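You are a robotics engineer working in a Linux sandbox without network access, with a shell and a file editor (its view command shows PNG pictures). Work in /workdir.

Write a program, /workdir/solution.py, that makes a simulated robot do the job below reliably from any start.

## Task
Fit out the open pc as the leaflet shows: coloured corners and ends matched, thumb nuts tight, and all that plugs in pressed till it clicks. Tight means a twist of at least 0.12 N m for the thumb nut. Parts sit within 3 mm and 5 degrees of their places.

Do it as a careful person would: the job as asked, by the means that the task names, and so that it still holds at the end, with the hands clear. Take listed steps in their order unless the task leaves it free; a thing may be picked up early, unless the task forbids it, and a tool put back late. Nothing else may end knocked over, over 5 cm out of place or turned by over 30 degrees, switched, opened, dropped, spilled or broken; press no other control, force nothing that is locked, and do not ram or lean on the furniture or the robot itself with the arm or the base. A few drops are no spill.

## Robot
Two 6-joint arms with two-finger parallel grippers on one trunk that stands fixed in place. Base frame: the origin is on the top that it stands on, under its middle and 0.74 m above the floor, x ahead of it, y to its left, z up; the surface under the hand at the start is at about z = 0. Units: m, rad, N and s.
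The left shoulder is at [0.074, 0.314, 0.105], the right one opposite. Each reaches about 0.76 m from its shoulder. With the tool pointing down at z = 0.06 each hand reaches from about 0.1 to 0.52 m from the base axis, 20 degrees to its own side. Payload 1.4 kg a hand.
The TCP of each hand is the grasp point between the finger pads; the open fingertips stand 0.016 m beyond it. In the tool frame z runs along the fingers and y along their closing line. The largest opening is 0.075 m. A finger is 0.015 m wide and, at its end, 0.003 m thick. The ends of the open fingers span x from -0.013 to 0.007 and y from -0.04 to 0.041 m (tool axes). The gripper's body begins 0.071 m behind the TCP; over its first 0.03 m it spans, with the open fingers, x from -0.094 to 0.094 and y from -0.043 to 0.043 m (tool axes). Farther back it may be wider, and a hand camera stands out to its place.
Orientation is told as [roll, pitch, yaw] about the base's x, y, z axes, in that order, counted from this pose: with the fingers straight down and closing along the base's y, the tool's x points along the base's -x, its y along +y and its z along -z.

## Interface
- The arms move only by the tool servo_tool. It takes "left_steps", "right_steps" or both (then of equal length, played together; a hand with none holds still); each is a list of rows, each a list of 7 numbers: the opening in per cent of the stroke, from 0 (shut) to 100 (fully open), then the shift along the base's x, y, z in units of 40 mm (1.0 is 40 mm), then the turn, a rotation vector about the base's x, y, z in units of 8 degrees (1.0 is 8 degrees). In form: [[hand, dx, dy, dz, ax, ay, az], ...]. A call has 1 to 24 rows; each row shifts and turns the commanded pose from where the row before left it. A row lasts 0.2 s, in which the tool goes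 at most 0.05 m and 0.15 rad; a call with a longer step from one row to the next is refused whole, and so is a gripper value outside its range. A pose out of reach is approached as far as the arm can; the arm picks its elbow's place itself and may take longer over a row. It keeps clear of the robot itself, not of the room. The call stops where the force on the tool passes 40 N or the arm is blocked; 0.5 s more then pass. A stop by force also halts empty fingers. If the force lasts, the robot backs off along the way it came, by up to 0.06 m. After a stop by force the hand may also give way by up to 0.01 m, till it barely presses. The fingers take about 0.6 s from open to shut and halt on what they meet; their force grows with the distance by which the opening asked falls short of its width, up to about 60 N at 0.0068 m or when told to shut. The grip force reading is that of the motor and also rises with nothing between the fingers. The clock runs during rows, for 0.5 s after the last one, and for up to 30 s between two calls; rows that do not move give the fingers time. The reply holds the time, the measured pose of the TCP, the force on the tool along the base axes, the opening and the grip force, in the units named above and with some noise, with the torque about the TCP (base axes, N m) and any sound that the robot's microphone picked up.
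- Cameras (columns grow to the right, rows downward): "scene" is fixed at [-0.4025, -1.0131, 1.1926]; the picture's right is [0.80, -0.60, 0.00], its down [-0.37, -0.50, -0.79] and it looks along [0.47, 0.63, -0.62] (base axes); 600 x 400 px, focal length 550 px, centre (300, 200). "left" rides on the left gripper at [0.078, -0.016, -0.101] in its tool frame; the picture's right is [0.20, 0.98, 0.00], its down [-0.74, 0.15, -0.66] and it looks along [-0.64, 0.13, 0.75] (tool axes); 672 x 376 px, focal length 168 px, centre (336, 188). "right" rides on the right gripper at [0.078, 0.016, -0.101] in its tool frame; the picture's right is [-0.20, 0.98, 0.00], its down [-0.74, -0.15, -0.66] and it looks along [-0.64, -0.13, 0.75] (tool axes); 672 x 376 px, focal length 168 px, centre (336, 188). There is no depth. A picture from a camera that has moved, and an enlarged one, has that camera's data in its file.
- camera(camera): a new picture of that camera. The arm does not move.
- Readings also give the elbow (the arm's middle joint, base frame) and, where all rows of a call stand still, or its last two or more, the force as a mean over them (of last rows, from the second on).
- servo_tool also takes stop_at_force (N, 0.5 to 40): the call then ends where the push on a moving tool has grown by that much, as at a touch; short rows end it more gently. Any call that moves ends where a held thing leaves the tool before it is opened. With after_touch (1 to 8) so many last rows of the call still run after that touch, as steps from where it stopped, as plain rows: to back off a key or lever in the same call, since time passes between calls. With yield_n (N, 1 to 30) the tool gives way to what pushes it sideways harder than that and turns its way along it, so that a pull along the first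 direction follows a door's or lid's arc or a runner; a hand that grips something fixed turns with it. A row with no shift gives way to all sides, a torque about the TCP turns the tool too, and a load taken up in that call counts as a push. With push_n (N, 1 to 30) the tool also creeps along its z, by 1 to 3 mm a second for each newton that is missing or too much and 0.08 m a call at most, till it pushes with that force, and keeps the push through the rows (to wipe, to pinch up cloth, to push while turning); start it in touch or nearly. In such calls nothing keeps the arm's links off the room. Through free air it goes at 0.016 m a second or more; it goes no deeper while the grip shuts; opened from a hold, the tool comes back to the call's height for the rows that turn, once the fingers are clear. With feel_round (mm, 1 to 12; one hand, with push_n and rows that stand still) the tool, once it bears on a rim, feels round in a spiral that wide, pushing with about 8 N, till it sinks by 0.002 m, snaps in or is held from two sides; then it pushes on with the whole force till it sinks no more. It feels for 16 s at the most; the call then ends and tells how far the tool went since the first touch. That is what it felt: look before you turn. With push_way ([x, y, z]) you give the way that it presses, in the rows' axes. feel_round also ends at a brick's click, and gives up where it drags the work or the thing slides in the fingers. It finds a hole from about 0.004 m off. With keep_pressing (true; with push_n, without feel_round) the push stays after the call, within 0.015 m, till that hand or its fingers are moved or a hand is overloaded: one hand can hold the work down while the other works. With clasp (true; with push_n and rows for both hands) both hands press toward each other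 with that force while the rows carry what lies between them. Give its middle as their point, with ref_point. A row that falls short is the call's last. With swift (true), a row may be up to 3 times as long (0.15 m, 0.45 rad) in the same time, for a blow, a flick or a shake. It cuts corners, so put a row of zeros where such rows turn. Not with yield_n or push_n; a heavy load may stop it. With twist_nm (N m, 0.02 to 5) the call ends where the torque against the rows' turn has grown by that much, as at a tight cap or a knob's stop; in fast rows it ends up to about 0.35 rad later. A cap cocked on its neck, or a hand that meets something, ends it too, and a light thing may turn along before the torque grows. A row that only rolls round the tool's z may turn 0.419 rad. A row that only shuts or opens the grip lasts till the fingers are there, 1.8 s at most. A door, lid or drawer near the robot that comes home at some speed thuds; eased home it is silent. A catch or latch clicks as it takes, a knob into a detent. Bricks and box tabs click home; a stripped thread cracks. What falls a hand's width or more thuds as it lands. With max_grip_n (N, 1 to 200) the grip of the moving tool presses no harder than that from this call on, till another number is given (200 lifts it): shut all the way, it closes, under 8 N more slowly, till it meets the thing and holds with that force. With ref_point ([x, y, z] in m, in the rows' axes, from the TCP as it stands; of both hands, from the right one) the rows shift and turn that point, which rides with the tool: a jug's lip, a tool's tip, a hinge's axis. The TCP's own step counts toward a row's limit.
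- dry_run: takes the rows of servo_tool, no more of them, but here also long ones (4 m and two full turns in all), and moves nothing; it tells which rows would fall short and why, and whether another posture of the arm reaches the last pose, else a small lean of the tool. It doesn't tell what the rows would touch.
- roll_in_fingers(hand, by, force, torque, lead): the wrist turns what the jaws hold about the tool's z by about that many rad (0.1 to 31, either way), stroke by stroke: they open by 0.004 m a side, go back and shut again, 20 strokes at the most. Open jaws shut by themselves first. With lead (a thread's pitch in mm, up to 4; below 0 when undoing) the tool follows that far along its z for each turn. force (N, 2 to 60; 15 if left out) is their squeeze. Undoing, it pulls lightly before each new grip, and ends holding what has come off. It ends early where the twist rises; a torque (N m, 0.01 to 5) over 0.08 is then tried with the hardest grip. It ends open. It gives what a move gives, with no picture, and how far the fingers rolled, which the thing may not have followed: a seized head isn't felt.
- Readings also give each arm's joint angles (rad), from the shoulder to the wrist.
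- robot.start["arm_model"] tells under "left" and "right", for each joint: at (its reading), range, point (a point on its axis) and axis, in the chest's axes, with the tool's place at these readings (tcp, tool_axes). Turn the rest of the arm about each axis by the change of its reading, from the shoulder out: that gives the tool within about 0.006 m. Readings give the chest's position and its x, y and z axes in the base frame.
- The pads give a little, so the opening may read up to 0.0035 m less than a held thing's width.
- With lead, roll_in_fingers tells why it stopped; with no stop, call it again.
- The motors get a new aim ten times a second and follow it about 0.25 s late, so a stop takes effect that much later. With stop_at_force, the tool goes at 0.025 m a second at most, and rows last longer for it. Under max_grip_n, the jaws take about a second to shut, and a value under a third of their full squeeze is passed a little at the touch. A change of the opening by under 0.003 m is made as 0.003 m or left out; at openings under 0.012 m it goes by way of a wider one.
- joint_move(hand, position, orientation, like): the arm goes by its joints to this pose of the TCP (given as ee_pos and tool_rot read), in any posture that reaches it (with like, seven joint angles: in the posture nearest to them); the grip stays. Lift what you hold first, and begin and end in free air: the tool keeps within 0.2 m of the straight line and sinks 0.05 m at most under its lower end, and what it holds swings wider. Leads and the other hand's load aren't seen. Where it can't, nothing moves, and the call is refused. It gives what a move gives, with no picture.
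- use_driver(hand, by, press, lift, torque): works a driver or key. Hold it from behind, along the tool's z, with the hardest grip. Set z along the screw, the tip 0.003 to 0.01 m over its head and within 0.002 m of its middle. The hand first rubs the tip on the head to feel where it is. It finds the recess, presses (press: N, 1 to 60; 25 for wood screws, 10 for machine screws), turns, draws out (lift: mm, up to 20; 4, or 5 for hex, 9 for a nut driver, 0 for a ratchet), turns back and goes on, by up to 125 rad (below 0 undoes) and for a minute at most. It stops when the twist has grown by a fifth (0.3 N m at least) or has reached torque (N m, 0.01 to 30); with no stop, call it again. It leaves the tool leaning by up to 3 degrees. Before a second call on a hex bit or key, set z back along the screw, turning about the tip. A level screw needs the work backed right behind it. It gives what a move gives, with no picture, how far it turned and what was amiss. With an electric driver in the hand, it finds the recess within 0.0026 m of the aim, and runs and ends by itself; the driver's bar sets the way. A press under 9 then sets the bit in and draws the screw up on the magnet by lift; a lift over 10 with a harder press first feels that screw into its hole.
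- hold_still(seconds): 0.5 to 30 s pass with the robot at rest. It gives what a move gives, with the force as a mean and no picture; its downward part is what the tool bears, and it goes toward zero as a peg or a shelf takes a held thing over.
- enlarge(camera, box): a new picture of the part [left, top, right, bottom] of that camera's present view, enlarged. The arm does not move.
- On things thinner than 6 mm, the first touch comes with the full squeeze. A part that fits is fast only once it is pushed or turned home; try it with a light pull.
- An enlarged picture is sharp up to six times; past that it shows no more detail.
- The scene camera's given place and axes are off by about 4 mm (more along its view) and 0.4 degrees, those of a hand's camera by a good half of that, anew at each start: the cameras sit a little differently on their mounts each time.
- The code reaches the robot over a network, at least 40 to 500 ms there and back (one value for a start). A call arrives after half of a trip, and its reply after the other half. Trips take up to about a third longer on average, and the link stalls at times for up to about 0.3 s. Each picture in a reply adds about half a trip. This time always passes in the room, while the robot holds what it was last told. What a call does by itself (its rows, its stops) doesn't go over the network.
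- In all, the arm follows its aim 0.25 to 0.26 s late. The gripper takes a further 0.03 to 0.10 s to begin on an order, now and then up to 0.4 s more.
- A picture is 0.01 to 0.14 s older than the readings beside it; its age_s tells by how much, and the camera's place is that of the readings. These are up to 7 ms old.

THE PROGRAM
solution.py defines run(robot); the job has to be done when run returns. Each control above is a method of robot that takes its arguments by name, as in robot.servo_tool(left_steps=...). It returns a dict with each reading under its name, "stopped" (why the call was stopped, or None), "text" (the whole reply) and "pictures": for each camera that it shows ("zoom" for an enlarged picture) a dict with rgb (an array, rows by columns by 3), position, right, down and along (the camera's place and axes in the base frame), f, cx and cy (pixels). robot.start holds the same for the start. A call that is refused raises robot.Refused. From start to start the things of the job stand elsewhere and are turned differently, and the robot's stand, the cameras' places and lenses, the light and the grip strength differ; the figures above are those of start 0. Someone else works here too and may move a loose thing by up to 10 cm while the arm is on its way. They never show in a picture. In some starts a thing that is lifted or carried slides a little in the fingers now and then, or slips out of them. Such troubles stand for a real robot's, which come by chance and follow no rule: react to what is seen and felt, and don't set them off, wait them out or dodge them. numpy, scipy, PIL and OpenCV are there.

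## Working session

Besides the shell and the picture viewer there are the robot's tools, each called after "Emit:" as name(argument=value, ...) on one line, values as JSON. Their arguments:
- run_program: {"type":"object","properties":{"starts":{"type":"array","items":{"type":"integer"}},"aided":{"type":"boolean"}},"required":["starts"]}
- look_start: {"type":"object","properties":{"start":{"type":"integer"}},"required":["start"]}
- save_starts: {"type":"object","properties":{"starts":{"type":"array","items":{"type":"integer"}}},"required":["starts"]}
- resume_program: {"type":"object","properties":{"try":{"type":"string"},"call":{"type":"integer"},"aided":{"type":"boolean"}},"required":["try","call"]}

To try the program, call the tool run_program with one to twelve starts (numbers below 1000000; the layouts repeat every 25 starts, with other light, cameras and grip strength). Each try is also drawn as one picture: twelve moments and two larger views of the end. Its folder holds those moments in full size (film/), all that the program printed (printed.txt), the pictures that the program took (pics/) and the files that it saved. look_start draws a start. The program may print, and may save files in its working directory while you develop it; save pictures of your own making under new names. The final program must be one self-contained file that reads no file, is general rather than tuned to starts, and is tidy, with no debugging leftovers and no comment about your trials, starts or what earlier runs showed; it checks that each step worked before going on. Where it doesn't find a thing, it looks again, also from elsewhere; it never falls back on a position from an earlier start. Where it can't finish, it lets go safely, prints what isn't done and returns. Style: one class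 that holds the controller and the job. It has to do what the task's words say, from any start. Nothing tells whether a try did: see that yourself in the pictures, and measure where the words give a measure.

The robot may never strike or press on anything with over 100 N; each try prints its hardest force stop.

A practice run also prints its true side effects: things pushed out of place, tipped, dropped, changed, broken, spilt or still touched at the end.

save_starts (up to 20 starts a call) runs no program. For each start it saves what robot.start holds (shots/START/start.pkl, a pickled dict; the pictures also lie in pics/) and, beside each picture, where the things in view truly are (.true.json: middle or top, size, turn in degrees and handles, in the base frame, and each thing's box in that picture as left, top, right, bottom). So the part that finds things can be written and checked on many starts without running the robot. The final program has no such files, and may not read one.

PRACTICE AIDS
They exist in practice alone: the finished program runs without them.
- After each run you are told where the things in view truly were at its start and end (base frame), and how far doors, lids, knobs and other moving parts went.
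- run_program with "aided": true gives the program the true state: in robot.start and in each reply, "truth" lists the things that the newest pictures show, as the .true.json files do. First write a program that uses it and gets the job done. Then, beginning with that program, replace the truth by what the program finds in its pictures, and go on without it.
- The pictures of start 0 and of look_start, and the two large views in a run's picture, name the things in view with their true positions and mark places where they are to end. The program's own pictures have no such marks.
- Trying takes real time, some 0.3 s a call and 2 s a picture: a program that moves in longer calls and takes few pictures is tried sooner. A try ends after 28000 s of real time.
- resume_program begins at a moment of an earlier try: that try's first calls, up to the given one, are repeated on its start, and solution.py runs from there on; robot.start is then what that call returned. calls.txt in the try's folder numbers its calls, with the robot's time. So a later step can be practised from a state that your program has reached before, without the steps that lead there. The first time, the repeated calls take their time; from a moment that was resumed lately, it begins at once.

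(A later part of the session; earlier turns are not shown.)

```bash
cd /workdir && cat src/d_vision2.py src/i_find.py; cat exp/dev.py exp/t1.py exp/full.py mk.sh
```

```text
# ---------------------------------------------------------------- finding shapes

PROBES = 40
SEARCH_ORDER = ["red", "blue", "green", "metal", "slate", "black", "yellow"]
DIRECTIONS = np.array([(math.sqrt(1 - z * z) * math.cos(2.4 * k), math.sqrt(1 - z * z) * math.sin(2.4 * k), z)
                       for k, z in enumerate(np.linspace(-0.99, 0.99, 80))])


def pixel_grid(size, step):
    return np.stack(np.meshgrid(*[np.arange(step / 2, n, step) for n in size]), -1)


def template(shape, direction):
    """What a shape shows from one side: points on its faces, just outside it, and on and along its edges."""
    if direction not in shape.templates:
        extent = length(shape.high - shape.low)
        distance = max(0.3, 1.5 * extent)
        camera = pose(axes_from(-DIRECTIONS[direction], [1, 2, 3]), shape.middle + distance * DIRECTIONS[direction])
        view = Record(f=260 * distance / extent, centre=np.full(2, 150.0), size=np.full(2, 300))
        scene = [(shape, inverse(camera))]
        pixels = pixel_grid(view.size, 5).reshape(-1, 2)
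        hit = cast(view, scene, pixels)
        painted = np.nonzero(hit.paint)[0]
        painted = painted[np.argsort(hit.paint[painted], kind="stable")]
        weights = np.cumsum(np.bincount(hit.paint)[hit.paint[painted]] ** -0.55)
        faces = painted[np.searchsorted(weights, (np.arange(PROBES) + 0.5) / PROBES * weights[-1])]
        marks = outline(view, scene, 400, 3.0)
        pick = lambda among: among[np.linspace(0, len(among) - 1, PROBES).astype(int)]
        beyond = cast(view, scene, np.concatenate([marks.pixels + k * marks.across for k in (-3, 3)])).thing < 0
        rim = pick(np.nonzero(beyond)[0])
        rim, outward = rim % len(marks.edge), np.where(rim < len(marks.edge), -1, 1)[:, None]
        edges = np.r_[rim[::2], pick(np.arange(len(marks.edge)))[::2]]
        along = unit(np.diff(shape.ends[marks.edge[edges]], axis=1)[:, 0])
        shape.templates[direction] = (
            np.r_[apply(camera, rays(view, pixels[faces]) * hit.depth[faces, None]),
                  marks.local[rim] + (3 * MM + 0.02 * extent) * outward * marks.across[rim] @ camera[:3, :2].T,
                  marks.local[edges], marks.local[edges] + MM * along].astype(np.float32),
            np.r_[hit.paint[faces], marks.paints[rim].max(1)])
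    return shape.templates[direction]


def sketch(view, step=2):
    """A coarse version of a view: its tones, the run of its edges, and the depth of what is known in it."""
    tone = tones(cv2.GaussianBlur(view.rgb, (0, 0), 0.4 * step).astype(np.float32), view.white)
    dx, dy = (cv2.Sobel(tone, -1, *order, scale=step / 16) for order in ((1, 0), (0, 1)))
    xx, yy, xy = (dx * dx).sum(2), (dy * dy).sum(2), (dx * dy).sum(2)
    field = np.dstack([yy - xx, -2 * xy, xx + yy]) / (xx + yy + 0.04 ** 2)[..., None]
    size = view.size // step
    tone, field = (cv2.resize(image, tuple(size), interpolation=cv2.INTER_AREA) for image in (tone, field))
    spread = cv2.GaussianBlur(field, (0, 0), 1.6)
    layers = np.dstack([tone, spread[..., :2] / (spread[..., 2:] + 0.12), np.full(size[::-1], 9, np.float32)])
    plain = (likeness(tone, PAINT_NAMES.index("table")) > 0.5) & (field[..., 2] < 0.25)
    return Record(pose=view.pose, f=view.f / step, centre=view.centre / step, size=size, plain=plain,
                  odd=~plain, layers=layers.astype(np.float16))


def cover(view, scene):
    """Enters known things into a sketch's depth, and strikes the pixels that have their colours off the odd ones."""
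    pixels = pixel_grid(view.size, 2)
    hit = cast(view, [(shape, inverse(view.pose) @ frame) for shape, frame in scene], pixels.reshape(-1, 2))
    depth = np.minimum(hit.depth, 9).reshape(pixels.shape[:2]).astype(np.float32)
    depth = cv2.resize(depth, tuple(view.size), interpolation=cv2.INTER_NEAREST)
    paints = cv2.resize(np.uint8(hit.paint.reshape(pixels.shape[:2])), tuple(view.size), interpolation=cv2.INTER_NEAREST)
    front = cv2.dilate(np.uint8(depth < view.layers[..., 5]), np.ones((5, 5))) > 0
    for paint in np.unique(hit.paint[hit.thing >= 0]):
        near = view.odd & front & (cv2.dilate(np.uint8((paints == paint) & (depth < 9)), np.ones((5, 5))) > 0)
        view.odd[near] = likeness(view.layers[near].astype(np.float32), paint) < 0.45
    view.layers[..., 5] = np.minimum(view.layers[..., 5], depth)


def read_layers(view, local):
    """A sketch's layers behind points in the camera's axes, their pixels, and whether they show."""
    pixels = local[..., :2] / np.maximum(local[..., 2:], np.float32(1e-3)) * np.float32(view.f) + np.float32(view.centre)
    column, row = (np.clip(pixels[..., k], 0, view.size[k] - 1).astype(np.int32) for k in (0, 1))
    values = view.layers.reshape(-1, 6).take(row * view.size[0] + column, 0).astype(np.float32)
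    inside = (np.abs(pixels[..., 0] - column) < 1) & (np.abs(pixels[..., 1] - row) < 1)
    return values, pixels, inside & (local[..., 2] < values[..., 5] + 0.008) & (local[..., 2] > 0.02)


def resemblance(views, shape, frames, most=4):
    """How well the shape at each of these poses matches the best placed sketches, from 0 to 1."""
    middles = apply(frames, shape.middle)
    corners = apply(frames, shape.middle + 0.3 * (shape.high - shape.low) * [[1, 1, 1], [1, -1, 1], [-1, 1, 1], [-1, -1, 1]])
    worth = np.zeros((len(views), len(frames)))
    for k, view in enumerate(views):
        local = apply(inverse(view.pose), corners)
        steep = unit(view.pose[:3, 3] - middles)[:, Z]
        worth[k] = read_layers(view, local)[2].mean(1) * np.minimum(view.f / np.abs(local[:, 0, Z]) / 600, 1) * (0.4 + steep)
    worth *= worth >= np.sort(worth, 0)[-min(most, len(views))]
    total, weight = np.zeros(len(frames)), np.full(len(frames), 0.15)
    for view, own in zip(views, worth):
        chosen = np.nonzero(own > 0.1)[0]
        if len(chosen) == 0:
            continue
        seen = (inverse(view.pose) @ frames[chosen]).astype(np.float32)
        sides, index = np.unique(((inverse(seen)[:, :3, 3] - shape.middle) @ DIRECTIONS.T).argmax(1), return_inverse=True)
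        points, paints = (np.array(column)[index] for column in zip(*[template(shape, side) for side in sides]))
        values, pixels, shows = read_layers(view, apply(seen, points))
        face, rim, edge, ahead = (slice(k * PROBES, (k + 1) * PROBES) for k in range(4))
        like = likeness(values[:, :2 * PROBES], paints)
        dx, dy = np.moveaxis(pixels[:, ahead] - pixels[:, edge], -1, 0)
        run = (values[:, edge, 3] * (dx * dx - dy * dy) + values[:, edge, 4] * 2 * dx * dy) / (dx * dx + dy * dy + 1e-9)
        spill = like[:, rim] * (1 - likeness(np.zeros(3), paints[:, rim]))
        colour, spill, run = ((value * shows[:, part]).sum(1) / (shows[:, part].sum(1) + 2)
                              for value, part in ((like[:, face], face), (spill, rim), (run, edge)))
        share = own[chosen] * shows.mean(1)
        total[chosen] += share * colour ** 1.5 * (1 - 0.7 * spill) * (0.2 + np.maximum(run, -0.1))
        weight[chosen] += share
    return total / weight


def hints(views, paint, allowed, random, count):
    """Rays through pixels of this paint that nothing known explains and that end at allowed places."""
    eyes, ways = [], []
    for view in views:
        rows, columns = np.nonzero(view.odd)
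        like = likeness(view.layers[rows, columns].astype(np.float32), paint) > 0.6
        rows, columns = rows[like], columns[like]
        pixels = np.c_[columns, rows][random.permutation(len(rows))[:3000]] + 0.5
        pixels = pixels[allowed(on_level(view, pixels, 0.02))]
        ways.append(rays(view, pixels) @ view.pose[:3, :3].T)
        eyes.append(np.tile(view.pose[:3, 3], (len(pixels), 1)))
    eyes, ways = np.concatenate(eyes), np.concatenate(ways)
    chosen = random.integers(len(eyes), size=count) if len(eyes) else []
    return eyes[chosen], ways[chosen]


def thin_out(frames, costs, points, count, apart):
    """Indices of the cheapest poses, no two of which put these points in nearly the same places."""
    left, kept = cheapest(costs)[:1500], []
    ends = apply(frames, points)
    while len(left) and len(kept) < count:
        kept.append(left[0])
        left = left[length(ends[left] - ends[left[0]]).max(1) > apart]
    return np.array(kept, int)


def search(views, kind, allowed, random, tries=6000):
    """Poses at which the sketches may show this kind of thing, with their scores, the best first."""
    shape, frames = kind.shape, []
    for paint in kind.marks:
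        eyes, ways = hints(views, PAINT_NAMES.index(paint), allowed, random, tries // len(kind.marks))
        own = skin([s for s in shape.solids if PAINT_NAMES[s.paint] == paint], 4 * MM)
        turn = spin(Z, random.uniform(-math.pi, math.pi, len(eyes))) @ random.choice(kind.rests, len(eyes))
        turn = exp_rot(random.normal(size=(len(eyes), 3)) * min(kind.leans, 1) * 0.12) @ turn if len(eyes) else turn
        floor = (shape.bulk[0].points @ turn[:, Z].T).min(0) - random.choice(kind.heights, len(eyes)) * MM
        marks = np.einsum("nij,nj->ni", turn, random.choice(own, len(eyes)))
        ends = eyes + ways * ((marks[:, Z] - floor - eyes[:, Z]) / np.minimum(ways[:, Z], -1e-3))[:, None]
        frames.append(pose(turn, ends - marks))
    frames = np.concatenate(frames)
    frames = frames[allowed(apply(frames, shape.middle))]
    if len(frames) == 0:
        return frames, np.zeros(0)
    scores = resemblance(views, shape, frames, 3)
    size = length(shape.high - shape.low)
    for keep, brood, sway in ((150, 8, 1), (80, 12, 0.8), (50, 16, 0.6), (30, 20, 0.45), (20, 24, 0.3), (16, 24, 0.2)):
        best = thin_out(frames, -scores, [shape.low, shape.high], keep, 0.008 + 0.2 * size * sway)
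        parents = np.repeat(frames[best], brood, 0)
        steps = random.normal(size=(len(parents), 6)) * sway * (random.random((len(parents), 6)) < 0.6)
        turn = exp_rot(steps[:, :3] * [0.15 * kind.leans, 0.15 * kind.leans, 0.2]) @ parents[:, :3, :3]
        middles = apply(parents, shape.middle) + steps[:, 3:] * (0.003 + 0.04 * size) * [1, 1, 0.5]
        young = pose(turn, middles - turn @ shape.middle)
        young[:, Z, 3] -= apply(young, shape.bulk[0].points)[..., Z].min(1) - np.clip(
            apply(young, shape.bulk[0].points)[..., Z].min(1), -2 * MM, (max(kind.heights) + 2) * MM)
        frames = np.r_[frames[best], young[allowed(middles)]]
        scores = resemblance(views, shape, frames)
    best = thin_out(frames, -scores, [shape.low, shape.high], 30, 0.008)
    return frames[best], scores[best]


def about(frame, spread):
    """The covariance of a step in a frame's own axes, from that of a step of its parent."""
    back = frame[:3, :3].T
    carry = np.block([[back, np.zeros((3, 3))], [-back @ np.cross(np.eye(3), frame[:3, 3]), back]])
    return carry @ spread @ carry.T


def resting(frame, point, degrees, millimetres):
    """The covariance of a step in a frame's own axes, from spreads in the room's axes at a point of it."""
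    return about(pose(frame[:3, :3], -frame[:3, :3] @ point), doubt(degrees, millimetres))


def turned(frame, point, angle):
    """The frame turned about the upright line through one of its points."""
    pivot = pose(position=apply(frame, point))
    return pivot @ pose(spin(Z, angle)) @ inverse(pivot) @ frame


def mistakable(kind, frame):
    """The poses for which this one is easily taken: the same thing turned round, or after a fall turned over."""
    shape = kind.shape
    if kind.leans > 1 and not kind.round:
        sides = [np.delete(shape.high - shape.low, axis) for axis in (X, Y, Z)]
        turns = [spin(axis, k * math.pi / 2) for axis in (X, Y, Z) for k in (1, 2, 3)
                 if k == 2 or sides[axis].max() < 1.4 * sides[axis].min()]
        return [frame @ pose(turn, shape.middle - turn @ shape.middle) for turn in turns]
    marked = np.concatenate([s.points for s in shape.solids if PAINT_NAMES[s.paint] == kind.marks[0]])
    pivots = [shape.middle] + [(marked.min(0) + marked.max(0)) / 2] * int(shape.high[X] > 0.06)
    return [turned(frame, pivot, k * math.pi / 2) for pivot in pivots for k in kind.doubles]


def weigh(views, kind, guess, others, millimetres=4):
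    """Fits a thing to each of the views that show it best; gives the mean pose and how well it fits."""
    shape = kind.shape
    middle = apply(guess, shape.middle)
    points = apply(guess, shape.skin[::len(shape.skin) // 24 + 1])
    worth = [read_layers(view.sketch, apply(inverse(view.pose), points))[2].mean() ** 2
             * min(1.5, view.f / length(middle - view.pose[:3, 3]) / 1000) for view in views]
    lean = 4 if kind.leans else 0.7
    spread = resting(guess, shape.middle, [lean, lean, 4], [millimetres, millimetres, 2.5])
    floor = resting(guess, shape.middle, 0.5, 2.0 if len(views) > 1 else 0.05)
    total, pull, found, weight = np.linalg.inv(spread) / 9, np.zeros(6), 0, 0.2
    for k in np.argsort(worth)[::-1][:3]:
        if worth[k] > 0.15:
            result = fit([views[k]], shape, guess, spread, others, 3, 200)
            weights = root(result.information, floor)
            information = weights.T @ weights * result.found
            total, pull = total + information, pull + information @ gap(guess, result.pose)
            found, weight = found + worth[k] * result.found, weight + worth[k]
    frame = nudged(guess, np.linalg.solve(total, pull))
    look = resemblance([view.sketch for view in views], shape, frame[None])[0]
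    return Record(pose=frame, found=found / weight, look=look, merit=found / weight * math.sqrt(max(look, 0)))


def plausible(shape, frame, things):
    """Whether a shape rests on the table or on one of the things, and lies inside none of them."""
    points = apply(frame, shape.middle + 0.6 * (shape.skin - shape.middle))
    corners = apply(frame, shape.skin)
    rests = corners[:, Z].min() < 5 * MM
    for thing in things:
        if length(apply(thing.pose, thing.shape.middle) - points[0]) < 0.3:
            back = inverse(thing.pose)
            margin = 2 * MM if thing.kind and len(thing.kind.seats) else -MM
            if (room_beside(thing.shape.solids, apply(back, points)) < margin).mean() > 0.25:
                return False
            rests |= room_beside(thing.shape.bulk, apply(back, corners)).min() < 6 * MM
    return bool(rests)


def detect(views, kind, allowed, things, random, doubted=()):
    """The likeliest thing of this kind that the views show and that is none of the known things, or None.

    What shows at the doubted places counts for less."""
    scene, sightings = [(thing.shape, thing.pose) for thing in things], []

    def consider(frames, count):
        for frame in itertools.islice((f for f in frames if plausible(kind.shape, f, things)), count):
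            seen = weigh(views, kind, frame, scene)
            seen.merit *= 0.8 ** sum(length(apply(seen.pose, kind.shape.middle) - place) < 0.015 for place in doubted)
            sightings.extend([seen] * plausible(kind.shape, seen.pose, things))
< truncated lines 253-342 >
... return same[np.einsum("nij,ij->n", same[:, :3, :3], like[:3, :3]).argmax()]

    # ------------------------------------------------------------ finding the things

    def workable(self, points):
        """Which of these points lie on the work area around the PC and within an arm's reach."""
        x, y, _ = np.moveaxis(apply(inverse(self.pc.pose), points), -1, 0)
        return ((points[..., X] > 0) & (points[..., X] < 0.69) & (np.abs(y) < 0.52)
                & (np.hypot(points[..., X] - 0.06, np.abs(points[..., Y]) - 0.3) < 0.66))

    def in_pc(self, points):
        return (np.abs(apply(inverse(self.pc.pose), points)[:, :2]) < self.pc.shape.high[:2]).all(1)

    def work_area(self, spacing, covered=False):
        """Places on the table of the work area that nothing known covers, or else on top of what does."""
        places = np.array([(x, y, 0) for x in np.arange(0.01, 0.7, spacing) for y in np.arange(-0.9, 0.95, spacing)])
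        places = places[self.workable(places)]
        places[:, Z] = np.maximum(-room_over(relief(self.scene(), self.fixtures), places), 0)
        return places[places[:, Z] < (0.06 if covered else 3 * MM)]

    def prepare(self, views, without=()):
        """Gives each view a sketch in which the known things are entered."""
        for view in views:
            view.sketch = sketch(view)
            cover(view.sketch, view.own + self.scene(without) + [(fixtures_shape(), np.eye(4))])
        return views

    def find_leaflets(self, views):
        """Finds the leaflet behind the PC and its neighbour."""
        shape = leaflet_shape()
        for beside in (0, -0.665):
            guess = self.pc.pose @ pose(position=[0.17, beside, 0])
            foot = apply(guess, [[x, y, 1.7 * x] for x in (0, 0.04) for y in np.linspace(-0.25 - beside / 2, 0.25, 5)])
            best = sorted(views, key=lambda view: -shown(view, foot))[:8]
            seen = max((fit(best, shape, guess @ pose(position=[x, y, 0]), doubt([0.2, 0.5, 1.2], [7, 9, 0.3]),
                            self.scene(), 3, 60) for x in np.linspace(-0.03, 0.03, 4) for y in np.linspace(-0.04, 0.04, 5)),
                       key=lambda result: result.found)
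            self.things.append(Record(kind=None, shape=shape, seat=None,
                                      pose=seen.pose if seen.found > 0.25 else guess @ pose(position=[-0.035, 0, 0])))

    def take_stock(self, first_views):
        """Looks over the work area and enters the parts, their holders and whatever else stands there."""
        for view in first_views:
            view.tool = self.links(view.arm, view.joints).tool
            view.pose, view.own[0] = view.tool @ view.arm.mount, (view.own[0][0], view.tool)
        views = self.survey(self.work_area(0.03), 12) + first_views
        return self.read_stock(views)

    def read_stock(self, views):
        self.things = []
        self.find_leaflets(views)
        self.prepare(views)
        wanted = [kind for kind in self.kinds for _ in kind.seats]
        for kind in holder_kinds() + sorted(wanted, key=lambda k: SEARCH_ORDER.index(k.marks[0])):
            thing = Record(kind=kind, shape=kind.shape, pose=None, merit=0, last=None, doubted=[], misses=0, seat=None)
            self.things.append(thing)
            self.spot(views, thing, self.workable)
            for view in views if thing.merit else []:
                cover(view.sketch, [(thing.shape, thing.pose)])
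        for holder in self.present():
            if holder.kind and not len(holder.kind.seats):
                frames = [holder.pose] + mistakable(holder.kind, holder.pose)
                seen = max((weigh(views, holder.kind, f, self.scene([holder])) for f in frames), key=lambda seen: seen.merit)
                holder.pose = bedded(holder.kind, seen.pose)
        self.map_clutter(views, self.workable)
        return views

    def spot(self, views, thing, allowed):
        """Enters where the views show a thing that is missing, if they show it better than any before."""
        possible = lambda points: allowed(points) & (~self.in_pc(points) | (thing.kind.leans > 1))
        seen = detect(views, thing.kind, possible, self.present([thing]), self.random, thing.doubted)
        thing.seen = seen  #dbg
        if seen and seen.merit > thing.merit:
            thing.pose, thing.merit = bedded(thing.kind, seen.pose), seen.merit

    def look_for(self, part):
        """Looks for a part that is missing: near its last place, then at what is unknown, and then all over."""
        around = lambda radius: lambda points: self.workable(points) & (length((points - part.last)[..., :2]) < radius)
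        unknown = relief([], self.ground - self.fixtures)
        cluttered = lambda points: self.workable(points) & (room_over(unknown, points * [1, 1, 0] + 3 * MM * UP) < 0)
        stages = [(around(0.12), 4), (around(0.25), 6)] * (part.last is not None) + [(cluttered, 6), (self.workable, 12)]
        views, best, part.merit = [], None, 0
        for where, stops in stages:
            part.pose = None
            self.chart()
            places = self.work_area(0.015 if where is cluttered else 0.03, part.kind.leans > 1)
            if where(places).any():
                views += self.prepare(self.survey(places[where(places)], stops))
                self.spot(views, part, self.workable if where is cluttered else where)
            best = part.pose = best if part.pose is None else part.pose
            trace('look_for', part.kind.name, stops, *([part.pose[:3, 3] / MM, 'up', part.pose[Z, :3], 'merit %.2f' % part.merit] if part.merit else ['nothing']))  #dbg
            if part.merit > 0.22:
                break
        if part.pose is not None:
            shot(sorted(views, key=lambda v: -shown(v, apply(part.pose, part.shape.skin)))[:2], part.shape, part.pose, self.scene([part]), 'found')  #dbg
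            for view in views:
                cover(view.sketch, [(part.shape, part.pose)])
            middle = apply(part.pose, part.shape.middle)
            self.map_clutter(views, lambda points: self.workable(points) & (length((points - middle)[..., :2]) < 0.12))
        part.kind = part.kind if part.pose is not None else tumbled(part.kind)

    def look_for_pc(self):
        """Finds the PC anew after it was not seen at its place."""
        corners = np.array([(x, y, 0.03) for x in np.linspace(-0.15, 0.15, 7) for y in np.linspace(-0.2, 0.2, 9)])
        views = self.survey(apply(self.pc.pose, corners), 3)
        self.move_pc(self.find_pc(views, self.pc.pose))
        self.pc.astray = False

    def map_clutter(self, views, seen):
        """Raises the ground outside the work area, and at the places seen where unknown things stand."""
        cells = np.stack(np.meshgrid(*[np.arange(0, n, 2) for n in MAP_SIZE], indexing="ij"), -1)
        places = np.dstack([MAP_LOW + (cells + 1) * CELL, 0 * cells[..., 0]])
        heights = np.where(self.workable(places) | (np.abs(places[..., Y]) < 0.25), self.clutter * ~seen(places), 0.09)
        free = seen(places) & (room_over(relief(self.scene(), self.fixtures), places + 6 * MM * UP, 9) > 8 * MM)
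        heights[free] = clutter([view.sketch for view in views], places[free])
        heights = cv2.morphologyEx(np.float32(heights), cv2.MORPH_OPEN, np.ones((2, 2)))
        self.clutter = cv2.morphologyEx(heights, cv2.MORPH_CLOSE, np.ones((3, 3)))
        self.ground = np.maximum(self.fixtures, np.kron(self.clutter, np.ones((2, 2), np.float32)))
        self.chart()

# ---- development harness
import pickle as _pk, time as _tm, os as _os, sys as _sys, resource as _rs, glob as _gl, zlib as _zl, traceback as _tb
np.set_printoptions(precision=1, suppress=True, linewidth=200)
class Counter:
    def __init__(s, robot, n=0): s.r=robot; s.n=n; s.start=robot.start; s.Refused=robot.Refused; s.t=0; s.truth={}
    def __getattr__(s, k):
        f=getattr(s.r,k)
        def call(**a):
            s.n+=1
            if s.n>min(CAP): raise Budget('calls')
            r=f(**a); s.t=r.get('time_s',s.t)
            if r.get('heard') and r['heard']!='snap': print('[%d] HEARD'%s.n,r['heard'])
            if r.get('stopped') and 'twist_nm' not in a: print('[%d] STOPPED'%s.n,r['stopped'])
            if 'truth' in r: s.truth=r['truth']
            return r
        return call
def bare(shapes):
    keep=[(s,s.templates) for s in shapes]
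    for s in shapes: s.templates={}
    return keep
def save(a, name):
    if not hasattr(a.robot,'n'): return
    d=dict(a.__dict__); d['robot']=d['levels']=None
    keep=bare(list({id(s):s for s in [a.pc.shape]+[k.shape for k in a.kinds]+[t.shape for t in a.things]}.values()))
    open(f'state_{a.robot.n:04d}_{name}.pkl','wb').write(_zl.compress(_pk.dumps((d, a.robot.n)),1))
    for s,t in keep: s.templates=t
def restore(robot, path):
    raw=open(sorted(_gl.glob(path if path[0]=='/' else '/workdir/runs/'+path))[-1],'rb').read()
    d,n=_pk.loads(raw if raw[0]==0x80 else _zl.decompress(raw)); a=Assembler.__new__(Assembler); a.__dict__=d; a.robot=Counter(robot,n); CUR[0]=a
    a.kinds=part_kinds(); new={k.name:k for k in a.kinds+holder_kinds()}; a.pc.shape=pc_shape(); a.pc.kind=None; a.pc.__dict__.setdefault('astray',False)
    for t in a.things:
        if t.kind: t.kind=tumbled(new[t.kind.name]) if t.kind.leans>1 else new[t.kind.name]; t.shape=t.kind.shape
        t.__dict__.setdefault('last',None); t.__dict__.setdefault('doubted',[]); t.__dict__.setdefault('misses',0); t.__dict__.setdefault('merit',0.3); t.__dict__.setdefault('seat',None)
    for arm in a.arms: arm.__dict__.setdefault('trim',np.zeros(6))
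    d.setdefault('clicks',0); d['setbacks']=d.get('setbacks') or []; d.setdefault('attempt',None); d.setdefault('clutter',np.where(a.ground>a.fixtures,a.ground,0)[::2,::2])
    a.chart(); return a
def plot(a, name='map.png'):
    im=relief(a.scene(),a.ground)[...,0]/1e4; im=cv2.applyColorMap(np.uint8(np.clip(np.sqrt(im/.1),0,1)*255),cv2.COLORMAP_TURBO)
    y=int((a.pc.pose[1,3]-MAP_LOW[1])/CELL); cv2.imwrite(name,im[90:460,max(0,y-290):y+290][::-1,::-1])
LEVEL=1.5; CUR=[None]; LOG=[None]; KEEP=True
def trace(*a,level=1):
    if level<=LEVEL: print('[%d]'%(CUR[0].robot.n if CUR[0] and hasattr(CUR[0].robot,'n') else 0),*a)
AUDIT=[]
def audit(arm,reply):
    if not reply['stopped'] and not any('out of reach' in k for k in reply):
        e=gap(arm.aim,chain(arm.side,arm.joints+lead_of(arm.side,arm.joints,arm.force,arm.torque)).tool); AUDIT.append((length(e[3:])/MM,length(e[:3])/DEG))
        trace('audit',np.array(AUDIT[-1]),level=3)
class Budget(Exception): pass
CAP=[10**9,10**9]
def steps(a,b): return gap(a,b)*np.repeat([1/DEG,1/MM],3)
def name_of(shape):
    a=CUR[0]
    return 'pc' if shape is a.pc.shape else next((t.kind.name if t.kind else 'leaflet' for t in a.things if t.shape is shape),None)
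def shot(views,shape,frame,others,name):
    n=CUR[0].robot.n
    for k,view in enumerate(views):
        im=(255*(view.rgb/255.)**0.7).astype(np.uint8)
        for p in outline(view,[(s,inverse(view.pose)@f) for s,f in [(shape,frame)]+view.own+others],1500,4).pixels: im[int(p[1]),int(p[0])]=(255,0,255)
        im=np.ascontiguousarray(im[::-1,::-1,::-1]); cv2.putText(im,'%d %s %s'%(n,name,view.arm.name),(4,16),0,0.6,(0,255,255),1); cv2.imwrite('v%04d_%s%d.jpg'%(n,name,k),im,[1,80])
    if KEEP:
        vs=[dict(rgb=cv2.imencode('.jpg',v.rgb,[1,95])[1],pose=v.pose,tool=v.tool,joints=v.joints,white=v.white,f=v.f,centre=v.centre,size=v.size,arm=v.arm.name) for v in views]
        arms=[dict(joints=x.joints,play=x.play,width=x.width) for x in CUR[0].arms]
        _pk.dump(dict(n=n,name=name,views=vs,arms=arms,shape=name_of(shape),frame=frame,others=[(name_of(s),f) for s,f in others]),open('views.pk','ab'))
def job(a, only=None, per=450, total=10**9):
    """All steps not yet done; goes on after a failed one."""
    out=[]; CAP[1]=a.robot.n+total
    for i,k in enumerate(a.kinds):
        for j,seat in enumerate(k.seats):
            there=[t for t in a.things if t.kind and t.kind.name==k.name and t.seat is not None and np.abs(t.seat-seat).max()<.005]
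            if (only and (i,j) not in only and i not in only) or (there and (not k.proud or getattr(there[0],'tight',0))): continue
            if a.robot.n>=CAP[1] or any(x.load for x in a.arms): continue
            n=a.robot.n; print('== %d.%d'%(i,j),k.name); CAP[0]=n+per
            try:
                a.persist(a.advance,k,seat); out.append('%d.%d:%d%s'%(i,j,a.robot.n-n,'/%d'%len(a.setbacks) if a.setbacks else ''))
                for t in a.things: t.tight=t.seat is not None
            except Exception as e:
                print('FAILED',k.name,repr(e)); out.append('%d.%d:%s'%(i,j,'CAP' if isinstance(e,Budget) else 'FAIL' if isinstance(e,Trouble) else 'CRASH'))
                if not isinstance(e,(Trouble,Budget)): print(_tb.format_exc()[-1100:])
                CAP[0]=a.robot.n+60; CAP[1]+=60*(a.robot.n>CAP[1]); stop=isinstance(e,Budget) and a.robot.n>CAP[1]-61
                try: a.let_go()
                except Exception: print(_tb.format_exc()[-600:])
                if stop: CAP[1]=0
            save(a,'after_%d_%d'%(i,j))
    CAP[:]=10**9,10**9
    a.recover()
    print('audit pct 50 90 99', np.percentile(AUDIT,[50,90,99],axis=0).T.ravel())
    return 'RESULT '+' '.join(out)+' calls %d time %.0f cpu %.0f'%(a.robot.n,a.robot.t,_tm.process_time())
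def quietly(f):
    old=_sys.stdout; _sys.stdout=open('log.txt','w',1)
    try: r=f()
    except Exception: r=_tb.format_exc()[-900:]; print(r)
    else: print(r)
    _sys.stdout=old; print(r)
def fresh(robot,only=None,**k):
    a=CUR[0]=Assembler(Counter(robot)); a.wake(); a.persist(a.get_ready); plot(a); save(a,'stock')
    print('pc',a.pc.pose[:2,3]*1e3,' '.join('%s %.2f'%(t.kind.name[:4],t.seen.merit if t.seen else 0) for t in a.things if t.kind))
    return job(a,only,**k)
def known(robot):
    import json
    pos=np.array(robot.start['pictures']['scene']['position'])
    table=json.load(open('/workdir/dev/starts.json'))
    L=min(table,key=lambda k:length(np.array(table[k])-pos)); assert length(np.array(table[L])-pos)<2e-4,'unknown start'
    f=sorted(_gl.glob('/workdir/runs/*_start%s/state_*stock.pkl'%L))[-1]
    a=restore(robot,f); a.robot.n=0; a.start_no=int(L)
    keep=[(arm.given_mount,arm.mount) for arm in a.arms]; a.note(robot.start)
    for arm in a.arms: arm.aim=read_pose(robot.start,arm.name); arm.opening=STROKE
    a.wake()
    for arm,(g,m) in zip(a.arms,keep): arm.given_mount,arm.mount=g,m
    return a

def run(robot):
    def go():
        a=known(robot)
        return job(a, {0:[0,1,(2,0)],1:[0,1,(2,0)],4:[6],5:[7,8],6:[7,4],8:[9],2:[8,5],3:[10,5],7:[6],9:[9],10:[7,4],11:[1,3]}[a.start_no], 260, 260)
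    quietly(go)

def run(robot):
    quietly(lambda: fresh(robot))
#!/bin/sh
cd /workdir; cat src/*.py exp/dev.py $1 > solution.py; python3 -m py_compile solution.py && python3 -m pyflakes solution.py 2>/dev/null | grep -v "imported but" | head
```

```bash
cd /workdir && sed -n 250,345p src/d_vision2.py; cat src/c_models.py
```

```text
            seen = weigh(views, kind, frame, scene)
            seen.merit *= 0.8 ** sum(length(apply(seen.pose, kind.shape.middle) - place) < 0.015 for place in doubted)
            sightings.extend([seen] * plausible(kind.shape, seen.pose, things))
        sightings.sort(key=lambda seen: -seen.merit)

    for _ in range(3):
        tried = np.array([apply(seen.pose, kind.shape.middle) for seen in sightings] + [9 * UP])
        fresh = lambda points: allowed(points) & (length(points[:, None] - tried).min(1) > 0.04)
        consider(search([view.sketch for view in views], kind, fresh, random)[0], 5)
        if sightings and sightings[0].merit > 0.33:
            break
    if sightings:
        consider(mistakable(kind, sightings[0].pose), 12)
    return sightings[0] if sightings and sightings[0].merit > 0.1 else None


def clutter(views, places):
    """How high things stand at these places that are neither the bare table nor known."""
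    heights, standing = np.zeros(len(places)), np.arange(len(places))
    masks = [(cv2.erode(np.uint8(view.layers[..., 5] > 1), np.ones((5, 5))) > 0,
              cv2.erode(np.uint8(view.plain), np.ones((2, 2))) == 0) for view in views]
    for height in (0.005, 0.025, 0.045, 0.065, 0.085):
        seen, taken = np.zeros((2, len(standing)))
        for view, (unknown, marked) in zip(views, masks):
            local = apply(inverse(view.pose), places[standing] + height * UP)
            _, pixels, shows = read_layers(view, local)
            column, row = np.clip(pixels, 0, view.size - 1).astype(int).T
            weight = shows * unknown[row, column] * np.minimum(1, 0.3 / np.maximum(local[:, Z], 0.01)) ** 2
            seen, taken = seen + weight, taken + weight * marked[row, column]
        standing = standing[taken > 0.8 * seen + 0.2]
        heights[standing] = height + 0.01
    return heights


def hunt(views, shape, guess, spread, others, random):
    """Searches the views for a shape as far as spread allows, and fits it."""
    coarse = [sketch(view, 4) for view in views]
    for view, own in zip(views, coarse):
        cover(own, view.own + others)
    scale = np.linalg.cholesky(spread).T
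    steps = random.normal(size=(1500, 6)) * 1.2
    for keep, sway in ((60, 0.45), (40, 0.3), (20, 0.2), (10, 0.12), (3, 0)):
        frames = nudged(guess, steps @ scale)
        scores = resemblance(coarse, shape, frames) * np.exp(-0.008 * (steps ** 2).sum(1))
        kept = thin_out(frames, -scores, [shape.low, shape.high], keep, 0.03 * length(shape.high - shape.low))
        steps = np.r_[steps[kept], np.repeat(steps[kept], 14, 0) + random.normal(size=(14 * len(kept), 6)) * sway]
    return max((fit(views, shape, frame, spread / 9, others, 5) for frame in frames[kept]), key=lambda seen: seen.found)


def home_in(views, shape, guess, spread, others, random, enough=0.45, wider=1, clearly=1.1):
    """Fits a shape to the views; where its edges are not found at once, searches for a clearly better pose."""
    near = fit(views, shape, guess, spread, others, 5)
    if near.found >= enough:
        return near
    far = hunt(views, shape, guess, spread * wider ** 2, others, random)
    return far if far.found > clearly * near.found else near


def move_view(view, shift):
    view.pose, view.tool = shift @ view.pose, shift @ view.tool
    view.own = [(view.own[0][0], view.tool)] + view.own[1:]


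def register(view, shape, frame, point, others, random):
    """Moves a view's camera so that a known shape shows in it at its pose, most truly near a point."""
    spread = resting(frame, apply(inverse(frame), point), [0.4, 0.4, 0.8], [3, 3, 2])
    seen = home_in([view], shape, frame, spread, others, random, 0.3, 1.5)
    shift = frame @ inverse(seen.pose)
    trace('   register', view.arm.name, 'found %.2f' % seen.found, log_rot(shift[:3, :3]) / DEG, (apply(shift, point) - point) / MM, level=1.5)  #dbg
    move_view(view, shift)
    return seen.found


def bedded(kind, frame, eye=None):
    """The pose with its tilt and its height put right, along the sight from an eye, where such a thing would rest near there."""
    middle = apply(frame, kind.shape.middle)
    if kind.round:
        frame = frame @ pose(spin(Z, math.atan2(-frame[Z, Y], -frame[Z, X])))
    ups = kind.rests[:, Z]
    up = frame[:3, :3] @ ups[(ups @ frame[Z, :3]).argmax()]
    if not kind.leans or up[Z] > math.cos((12 if kind.round else 2) * DEG):
        turn = exp_rot(np.cross(up, UP)) @ frame[:3, :3]
        frame = pose(turn, middle - turn @ kind.shape.middle)
    lowest = apply(frame, kind.shape.bulk[0].points)[:, Z].min()
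    rise = min(np.r_[0, kind.heights] * MM - lowest, key=abs)
    way = UP if eye is None else (eye - middle) / (eye - middle)[Z]
    return shifted(frame, rise * way) if lowest < 0 or abs(rise) < 4 * MM else frame


def aligned(kind, frame, like):
    """Of the poses in which a thing looks the same, the one nearest to like."""
    same = frame @ (kind.turns if len(kind.turns) <= 4 else pose(spin(Z, np.arange(360) * DEG)))
    return same[np.einsum("nij,ij->n", same[:, :3, :3], like[:3, :3]).argmax()]

SIGNS = list(itertools.product((1, -1), (1, -1)))
FIRM = 35.5    # N, a little under the force at which the arms stop by themselves
SOCKET = (50.1, 44.6)
STUDS = [(SOCKET[0] + 37.5 * i, SOCKET[1] + 37.5 * j) for i, j in SIGNS]


def span(middle, half):
    return middle - half, middle + half


def pc_shape():
    """The case and its board, in mm: x away from the robot, y to the left."""
    x, y = SOCKET
    solids = walls("black", (-110, 110), (-143, 143), (0, 33.8), 2.5)
    solids += box("metal", (-107.5, 107.5), (-140.5, 140.5), (0, 6))
    solids += box("green", (-103.3, 103.3), (-57.5, 137), (10.4, 12))
    solids += box("blue", (-27, -19.4), (22, 115.4), (12, 20))
    solids += box("white", (-79.2, -71.5), (78.3, 111.3), (12, 20))
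    solids += box("ochre", span(x, 17.1), span(y, 17.1), (12, 19))
    solids += prism("yellow", [(33.3, 77.7), (17, 77.7), (17, 61.4)], (12, 12.2))
    for i, j in SIGNS:
        solids += box("black", (x + 19.3 * i, x + 22.3 * i), (y + 13.2 * j, y + 22.3 * j), (12, 21.8))
        solids += box("black", (x + 13.2 * i, x + 22.3 * i), (y + 19.3 * j, y + 22.3 * j), (12, 21.8))
    for x, y in [(5.1 + 11 * k, 99.7) for k in range(9)] + [(-56.1, 73.7 + 12 * k) for k in range(4)]:
        solids += rod("metal", x, y, [(12, 3.05), (18.7, 3.05)], 12)
    for x, y in STUDS:
        solids += rod("ochre", x, y, [(12, 4.15), (26.8, 4.15)], 12)
        solids += rod("metal", x, y, [(26.8, 2.55), (38.5, 2.55), (40.3, 1.3)], 12)
    for y in (-20.8, -46.7):
        solids += box("black", (-48, 92.1), span(y, 4.3), (12, 20))
        solids += box("white", (92.1, 98.1), span(y, 4.3), (12, 23.6))
    for y in (-82.7, -118.7):
        solids += walls("black", (-104.1, 1.4), span(y, 8), (6, 28), 1.6)
        solids += box("yellow", (1.4, 4.2), span(y, 8), (6, 28))
        solids += box("black", (-102.5, -49), span(y, 6.4), (6, 11)) + box("black", (-4, -0.2), span(y, 6.4), (6, 11))
    solids += walls("metal", (11, 103.6), (-129.2, -72.1), (6, 20), 1.7)
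    solids += walls("black", (18.6, 81.6), (111.7, 133.9), (12, 28), 1.7)
    solids += walls("black", (-96.7, -59.7), (-52.4, -15.4), (12, 18.2), 1.7)
    return body(solids)


def rack_shape():
    """The slotted foam holder."""
    solids = box("pink", (-135, 135), (-80, 80), (0, 8))
    for x in (-118, -74, -28, 28):
        solids += box("pink", span(x, 14.5), (-74.5, 74.5), (8, 17))
    for x in (71, 117):
        solids += walls("pink", span(x, 11.5), (-57, 57), (8, 28), 4)
    return body(solids)


def mat_shape():
    """The pegged foam holder."""
    solids = box("pink", (-100, 100), (-50, 50), (0, 8)) + box("pink", (-68, -42), (-34, -8), (8, 20))
    solids += walls("pink", (16.4, 84.2), (-39.4, -12.6), (8, 20), 4)
    for x in (-78, -34, 10, 54):
        solids += rod("white", x, 30.4, [(8, 2), (18.5, 2)], 8)
    return body(solids)


def leaflet_shape():
    """A leaflet leaning back, from the middle of its foot."""
    return body([hull("paper", [(x + k, y, z) for x, z in ((0, 0), (157, 271)) for y in (-211, 211) for k in (0, 2)])])


# The parts, each turned as it sits in the PC, with its origin under the middle of what plugs in.

def processor_shape():
    return body(box("green", (-18.8, 18.8), (-18.8, 18.8), (0, 2)) + box("metal", (-17.4, 17.4), (-17.4, 17.4), (2, 4.7))
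                + prism("yellow", [(-16.6, 16.6), (-3.4, 16.6), (-16.6, 3.4)], (4.7, 4.8)))


def large_sink_shape():
    solids = box("metal", (-17, 17), (-17, 17), (0, 2.7)) + box("metal", (-45, 45), (-45, 45), (2.7, 5.7))
    for k in range(14):
        solids += box("metal", (-28, 28), span(-27 + 54 * k / 13, 1), (5.7, 27.6))
    for i, j in SIGNS:
        solids += rod("any", 37.5 * i, 37.5 * j, [(5.7, 3.6), (5.8, 3.6)])
        solids += rod("black", 22.5 * i, 22.5 * j, [(27.6, 2), (32, 2), (34.8, 0.7)], 12)
    return body(solids)


def nut_shape():
    return body(rod("yellow", 0, 0, [(0, 5.4), (26.1, 5.4)], 24) + rod("yellow", 0, 0, [(26.1, 8.3), (38, 8.3)], 24))


def cooler_fan_shape():
    solids = box("black", (-28, 28), (-28, 28), (0, 15))
    solids += rod("any", 0, 0, [(-0.05, 26), (15.05, 26)], 32) + rod("red", 0, 0, [(-0.1, 11), (15.1, 11)], 24)
    for i, j in SIGNS:
        solids += rod("any", 22.5 * i, 22.5 * j, [(-0.05, 2.5), (15.05, 2.5)], 12)
    return body(solids)


def case_fan_shape():
    return body(box("black", (-28, 28), (-7.5, 7.5), (0, 56)) + rod("any", 0, 28, [(-7.55, 26), (7.55, 26)], 32, Y)
                + rod("white", 0, 28, [(-7.6, 11), (7.6, 11)], 24, Y))


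def small_sink_shape():
    solids = box("blue", (-15, 15), (-15, 15), (0, 3))
    for k in range(7):
        solids += box("blue", (-15, 15), span(-13.8 + 4.6 * k, 1.2), (3, 20))
    return body(solids)


def memory_shape():
    return body(box("red", (-66, 44.2), (-3.3, 3.3), (6.1, 35.5)) + box("white", (44.2, 66), (-3.5, 3.5), (6.1, 35.5))
                + box("yellow", (-65.7, 65.7), (-0.8, 0.8), (0, 6.1)))


def graphics_shape():
    solids = box("black", (-0.8, 0.8), (-66, 66.5), (6.7, 61)) + box("yellow", (-0.8, 0.8), (-42.7, 42.7), (0, 6.7))
    solids += box("purple", (-13.4, -0.8), (-61.3, 48.1), (7.5, 60.2)) + box("metal", (-14.8, 3.3), (66.5, 67.7), (6.7, 64.7))
    solids += rod("black", -11.4, 33.5, [(-13.5, 22.1), (-13.4, 22.1)], 24, X)
    return body(solids + rod("metal", -11.4, 33.5, [(-13.6, 8.2), (-13.5, 8.2)], 16, X))


def network_shape():
    solids = box("green", (-0.8, 0.8), (-34.9, 40.3), (6.7, 52.8)) + box("yellow", (-0.8, 0.8), (-12.3, 12.3), (0, 6.7))
    solids += box("green", (-9.2, -0.8), (-26.8, 13.7), (8.7, 52.1)) + box("metal", (-14.8, 3.3), (40.3, 41.5), (6.7, 56.7))
    return body(solids + box("metal", (-12.4, -0.8), (18.3, 40.3), (7, 26.4)))


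def drive_shape():
    solids = box("metal", (-49.9, 49.9), (-4.7, 4.7), (4.8, 70.6)) + box("black", (3, 43), (-2.8, 2.8), (0, 4.8))
    return body(solids + box("black", (-49.9, 26.1), (-4.7, 4.7), (70.6, 74.1))
                + box("yellow", (26.1, 49.9), (-4.7, 4.7), (70.6, 74.1)))


def supply_shape():
    solids = box("slate", (-42.5, 42.5), (-25, 25), (0, 55)) + box("white", (-34, 34), (-25.1, 25.1), (18, 40))
    for k in range(-5, 6):
        solids += box("black", span(6.7 * k, 1.5), (-17, 17), (55, 55.1))
    return body(solids)


def site(x, y, z, axis, width, depth, cost=0):
    """A place to grip: its middle, the axis along which the jaws close, its width, and how far the tips go past it.

    A cost marks one that is only for want of a better."""
    return Record(point=np.array([x, y, z]) * MM, axis=axis, width=width * MM, depth=depth * MM, cost=cost)


def kind(name, shape, marks, seats=(), sites=(), entry=0, symmetry=1, doubles=(), heights=(0, 8), rests=(0,),
         stands=False, base=None, force=6, clicks=False, proud=0):
    """A kind of thing.

    marks are the paints by which it is spotted, doubles the quarter turns after which it looks much
    the same, heights those of what it may rest on and rests its leans about y there. It enters its
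    seats in the PC, or on another part as its base, over entry mm, in any of symmetry turns, and is
    pressed with up to force N; a nut then stands proud mm over its seat. One that stands can be set down."""
    turns = pose(spin(Z, np.arange(symmetry) * 2 * math.pi / symmetry))
    return Record(name=name, shape=shape, marks=marks, seats=np.array(seats) * MM, entry=entry * MM, turns=turns,
                  skin=skin(shape.solids, 5 * MM), grips=grips_of(shape, sites, turns), doubles=doubles, heights=heights,
                  rests=spin(Y, np.array(rests) * DEG), leans=int(any(rests)), stands=stands, base=base,
                  force=force, clicks=clicks, proud=proud * MM, slant=(12 if proud else 4) * DEG, round=symmetry > 4)


def tumbled(kind):
    """The same kind of thing after a fall: it may lie on any side, and in the PC as well."""
    sides = np.r_[kind.rests, spin(Y, np.array([0, 90, -90, 180]) * DEG), spin(X, np.array([90, -90]) * DEG)]
    return kind if kind.leans > 1 else Record(**{**vars(kind), "rests": sides, "leans": 2, "heights": (0, 0, 8, 12, 20, 30)})


@functools.lru_cache(1)
def part_kinds():
    """The parts in the leaflet's order."""
    return [
        kind("processor", processor_shape(), ["yellow"], [(*SOCKET, 19)],
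             [site(0, 0, 0.8, axis, 37.6, depth) for axis in (X, Y) for depth in (2.5, 4.5)]
             + [site(x, y, 2.4, Z, 4.7, 4, 2) for x, y in ((11, 0), (-11, 0), (0, 11), (0, -11))],
             entry=3, doubles=(1, 2, 3), heights=(20,), stands=True),
        kind("large heat sink", large_sink_shape(), ["metal"], [(*SOCKET, 24)],
             [site(0, 0, 18, axis, 56, 7) for axis in (X, Y)] + [site(0, 0, 1.3, axis, 34, 0.5, 6) for axis in (X, Y)]
             + [site(x, y, 4.2, Z, 3, 5, 4) for x, y in ((38, 0), (0, 38))]
             + [site(0, 16, 20, X, 56, 7, 1), site(16, 0, 20, Y, 56, 7, 1)],
             entry=14, symmetry=2, doubles=(1,), heights=(0,), stands=True),
        kind("thumb nut", nut_shape(), ["yellow"], [(*stud, 29.8) for stud in STUDS],
             [site(0, 0, 32, Y, 16.6, 4.5), site(0, 0, 8, Y, 10.8, 3.5), site(0, 0, 14, Y, 10.8, 3.5)],
             entry=10.5, symmetry=8, doubles=(2,), heights=(0, 0, 8), rests=(83.6,), force=2, proud=4.2),
        kind("red cooler fan", cooler_fan_shape(), ["red"], [(*SOCKET, 51.6)],
             [site(0, 0, 8, Y, 56, 4), site(-19, 0, 8, Y, 56, 4, 1), site(19, 0, 8, Y, 56, 4, 1), site(21, 21, 7.5, Z, 15, 6, 2)],
             entry=7, symmetry=4, stands=True, base="large heat sink", force=FIRM, clicks=True),
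        kind("small heat sink", small_sink_shape(), ["blue"], [(-78.2, -33.9, 13)],
             [site(0, 0, 13, axis, 30, 5) for axis in (X, Y)] + [site(x, 0, 15, Y, 30, 4, 1) for x in (-9, 9)]
             + [site(0, y, 15, X, 30, 4, 1) for y in (-9, 9)] + [site(0, 0, 10, Z, 20, 4, 2)],
             entry=5.2, symmetry=2, doubles=(1,), stands=True, force=FIRM, clicks=True),
        kind("case fan", case_fan_shape(), ["black"], [(50.1, 122.8, 12)],
             [site(0, 0, 44, X, 56, 8)] + [site(x, 0, 47, Y, 15, 9) for x in (0, 20)] + [site(20, 0, 14, Y, 15, 6)]
             + [site(0, 0, z, X, 56, 4, 0.5) for z in (10, 28, 46)] + [site(x, 0, 28, Z, 56, 4, 0.5) for x in (0, 18)],
             entry=16, symmetry=2, heights=(8,), force=12),
        kind("memory module", memory_shape(), ["red"], [(22.05, y, 13.5) for y in (-20.5, -46.4)],
             [site(x, 0, 26, Y, 6.6, 8) for x in (0, -20, 20, -48, 48)]
             + [site(x, 0, 17.75, Z, 35.5, 3, 1) for x in (0, -30, 30, -55, 55)],
             entry=6.5, doubles=(2,), heights=(11,), force=FIRM, clicks=True),
        kind("network card", network_shape(), ["green"], [(-75.35, 94.8, 13.5)],
             [site(-4.15, y, 39, X, 9.9, 8) for y in (0, -16)] + [site(-4.15, -12, 20, X, 9.9, 6, 1)]
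             + [site(-2, 0, 26.25, Z, 52.5, 5), site(-2, 26, 29.55, Z, 45.9, 5), site(-2, -23, 29.55, Z, 45.9, 5)]
             + [site(-9, 40.9, 42, Y, 1.2, 4, 6)],
             entry=6.5, doubles=(1, 2, 3), heights=(0, 10), rests=(0, -90, -90), force=FIRM, clicks=True),
        kind("graphics card", graphics_shape(), ["black", "purple", "yellow"], [(-23.2, 68.7, 13.5)],
             [site(-6.25, y, 46, X, 14.1, 9) for y in (0, -22, 22, -48)] + [site(-6.25, y, 20, X, 14.1, 7, 1) for y in (-40, 30)]
             + [site(-3, y, 30.25, Z, 60.5, 6) for y in (0, -32, 32)]
             + [site(-3, y, 33.55, Z, 53.9, 5) for y in (-54, 54)] + [site(-8, 67.1, z, Y, 1.2, 4, 6) for z in (20, 36, 52)],
             entry=6.5, doubles=(2,), heights=(0, 10), rests=(0, -90, -90), force=FIRM, clicks=True),
        kind("disk drive", drive_shape(), ["yellow"], [(-51.35, y, 6.2) for y in (-82.7, -118.7)],
             [site(x, 0, 58, Y, 9.4, 10) for x in (0, -16, 16, -32, 32)] + [site(x, 0, 24, Y, 9.4, 10) for x in (-30, 0, 30)]
             + [site(x, 0, 66, Y, 9.4, 6, 1) for x in (-42, 42)] + [site(x, 0, 39.45, Z, 69.3, 3.5, 3) for x in (-12, -36)],
             entry=22, doubles=(2,), heights=(8,), force=FIRM, clicks=True),
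        kind("power supply", supply_shape(), ["slate", "black"], [(57.3, -100.65, 6)],
             [site(x, 0, 42, Y, 50, 9) for x in (0, -16, 16)] + [site(x, 0, 46, Y, 50, 8, 1) for x in (-32, 32)]
             + [site(x, 0, 12, Y, 50, 8, 1) for x in (0, -25, 25)] + [site(x, 12, 27.5, Z, 55, 8, 1) for x in (0, -25, 25)],
             entry=14, symmetry=2, heights=(0,), stands=True, force=12),
    ]


def holder_kinds():
    return [kind(name, shape, ["pink"], doubles=(2,), heights=(0,))
            for name, shape in (("slotted holder", rack_shape()), ("pegged holder", mat_shape()))]
```

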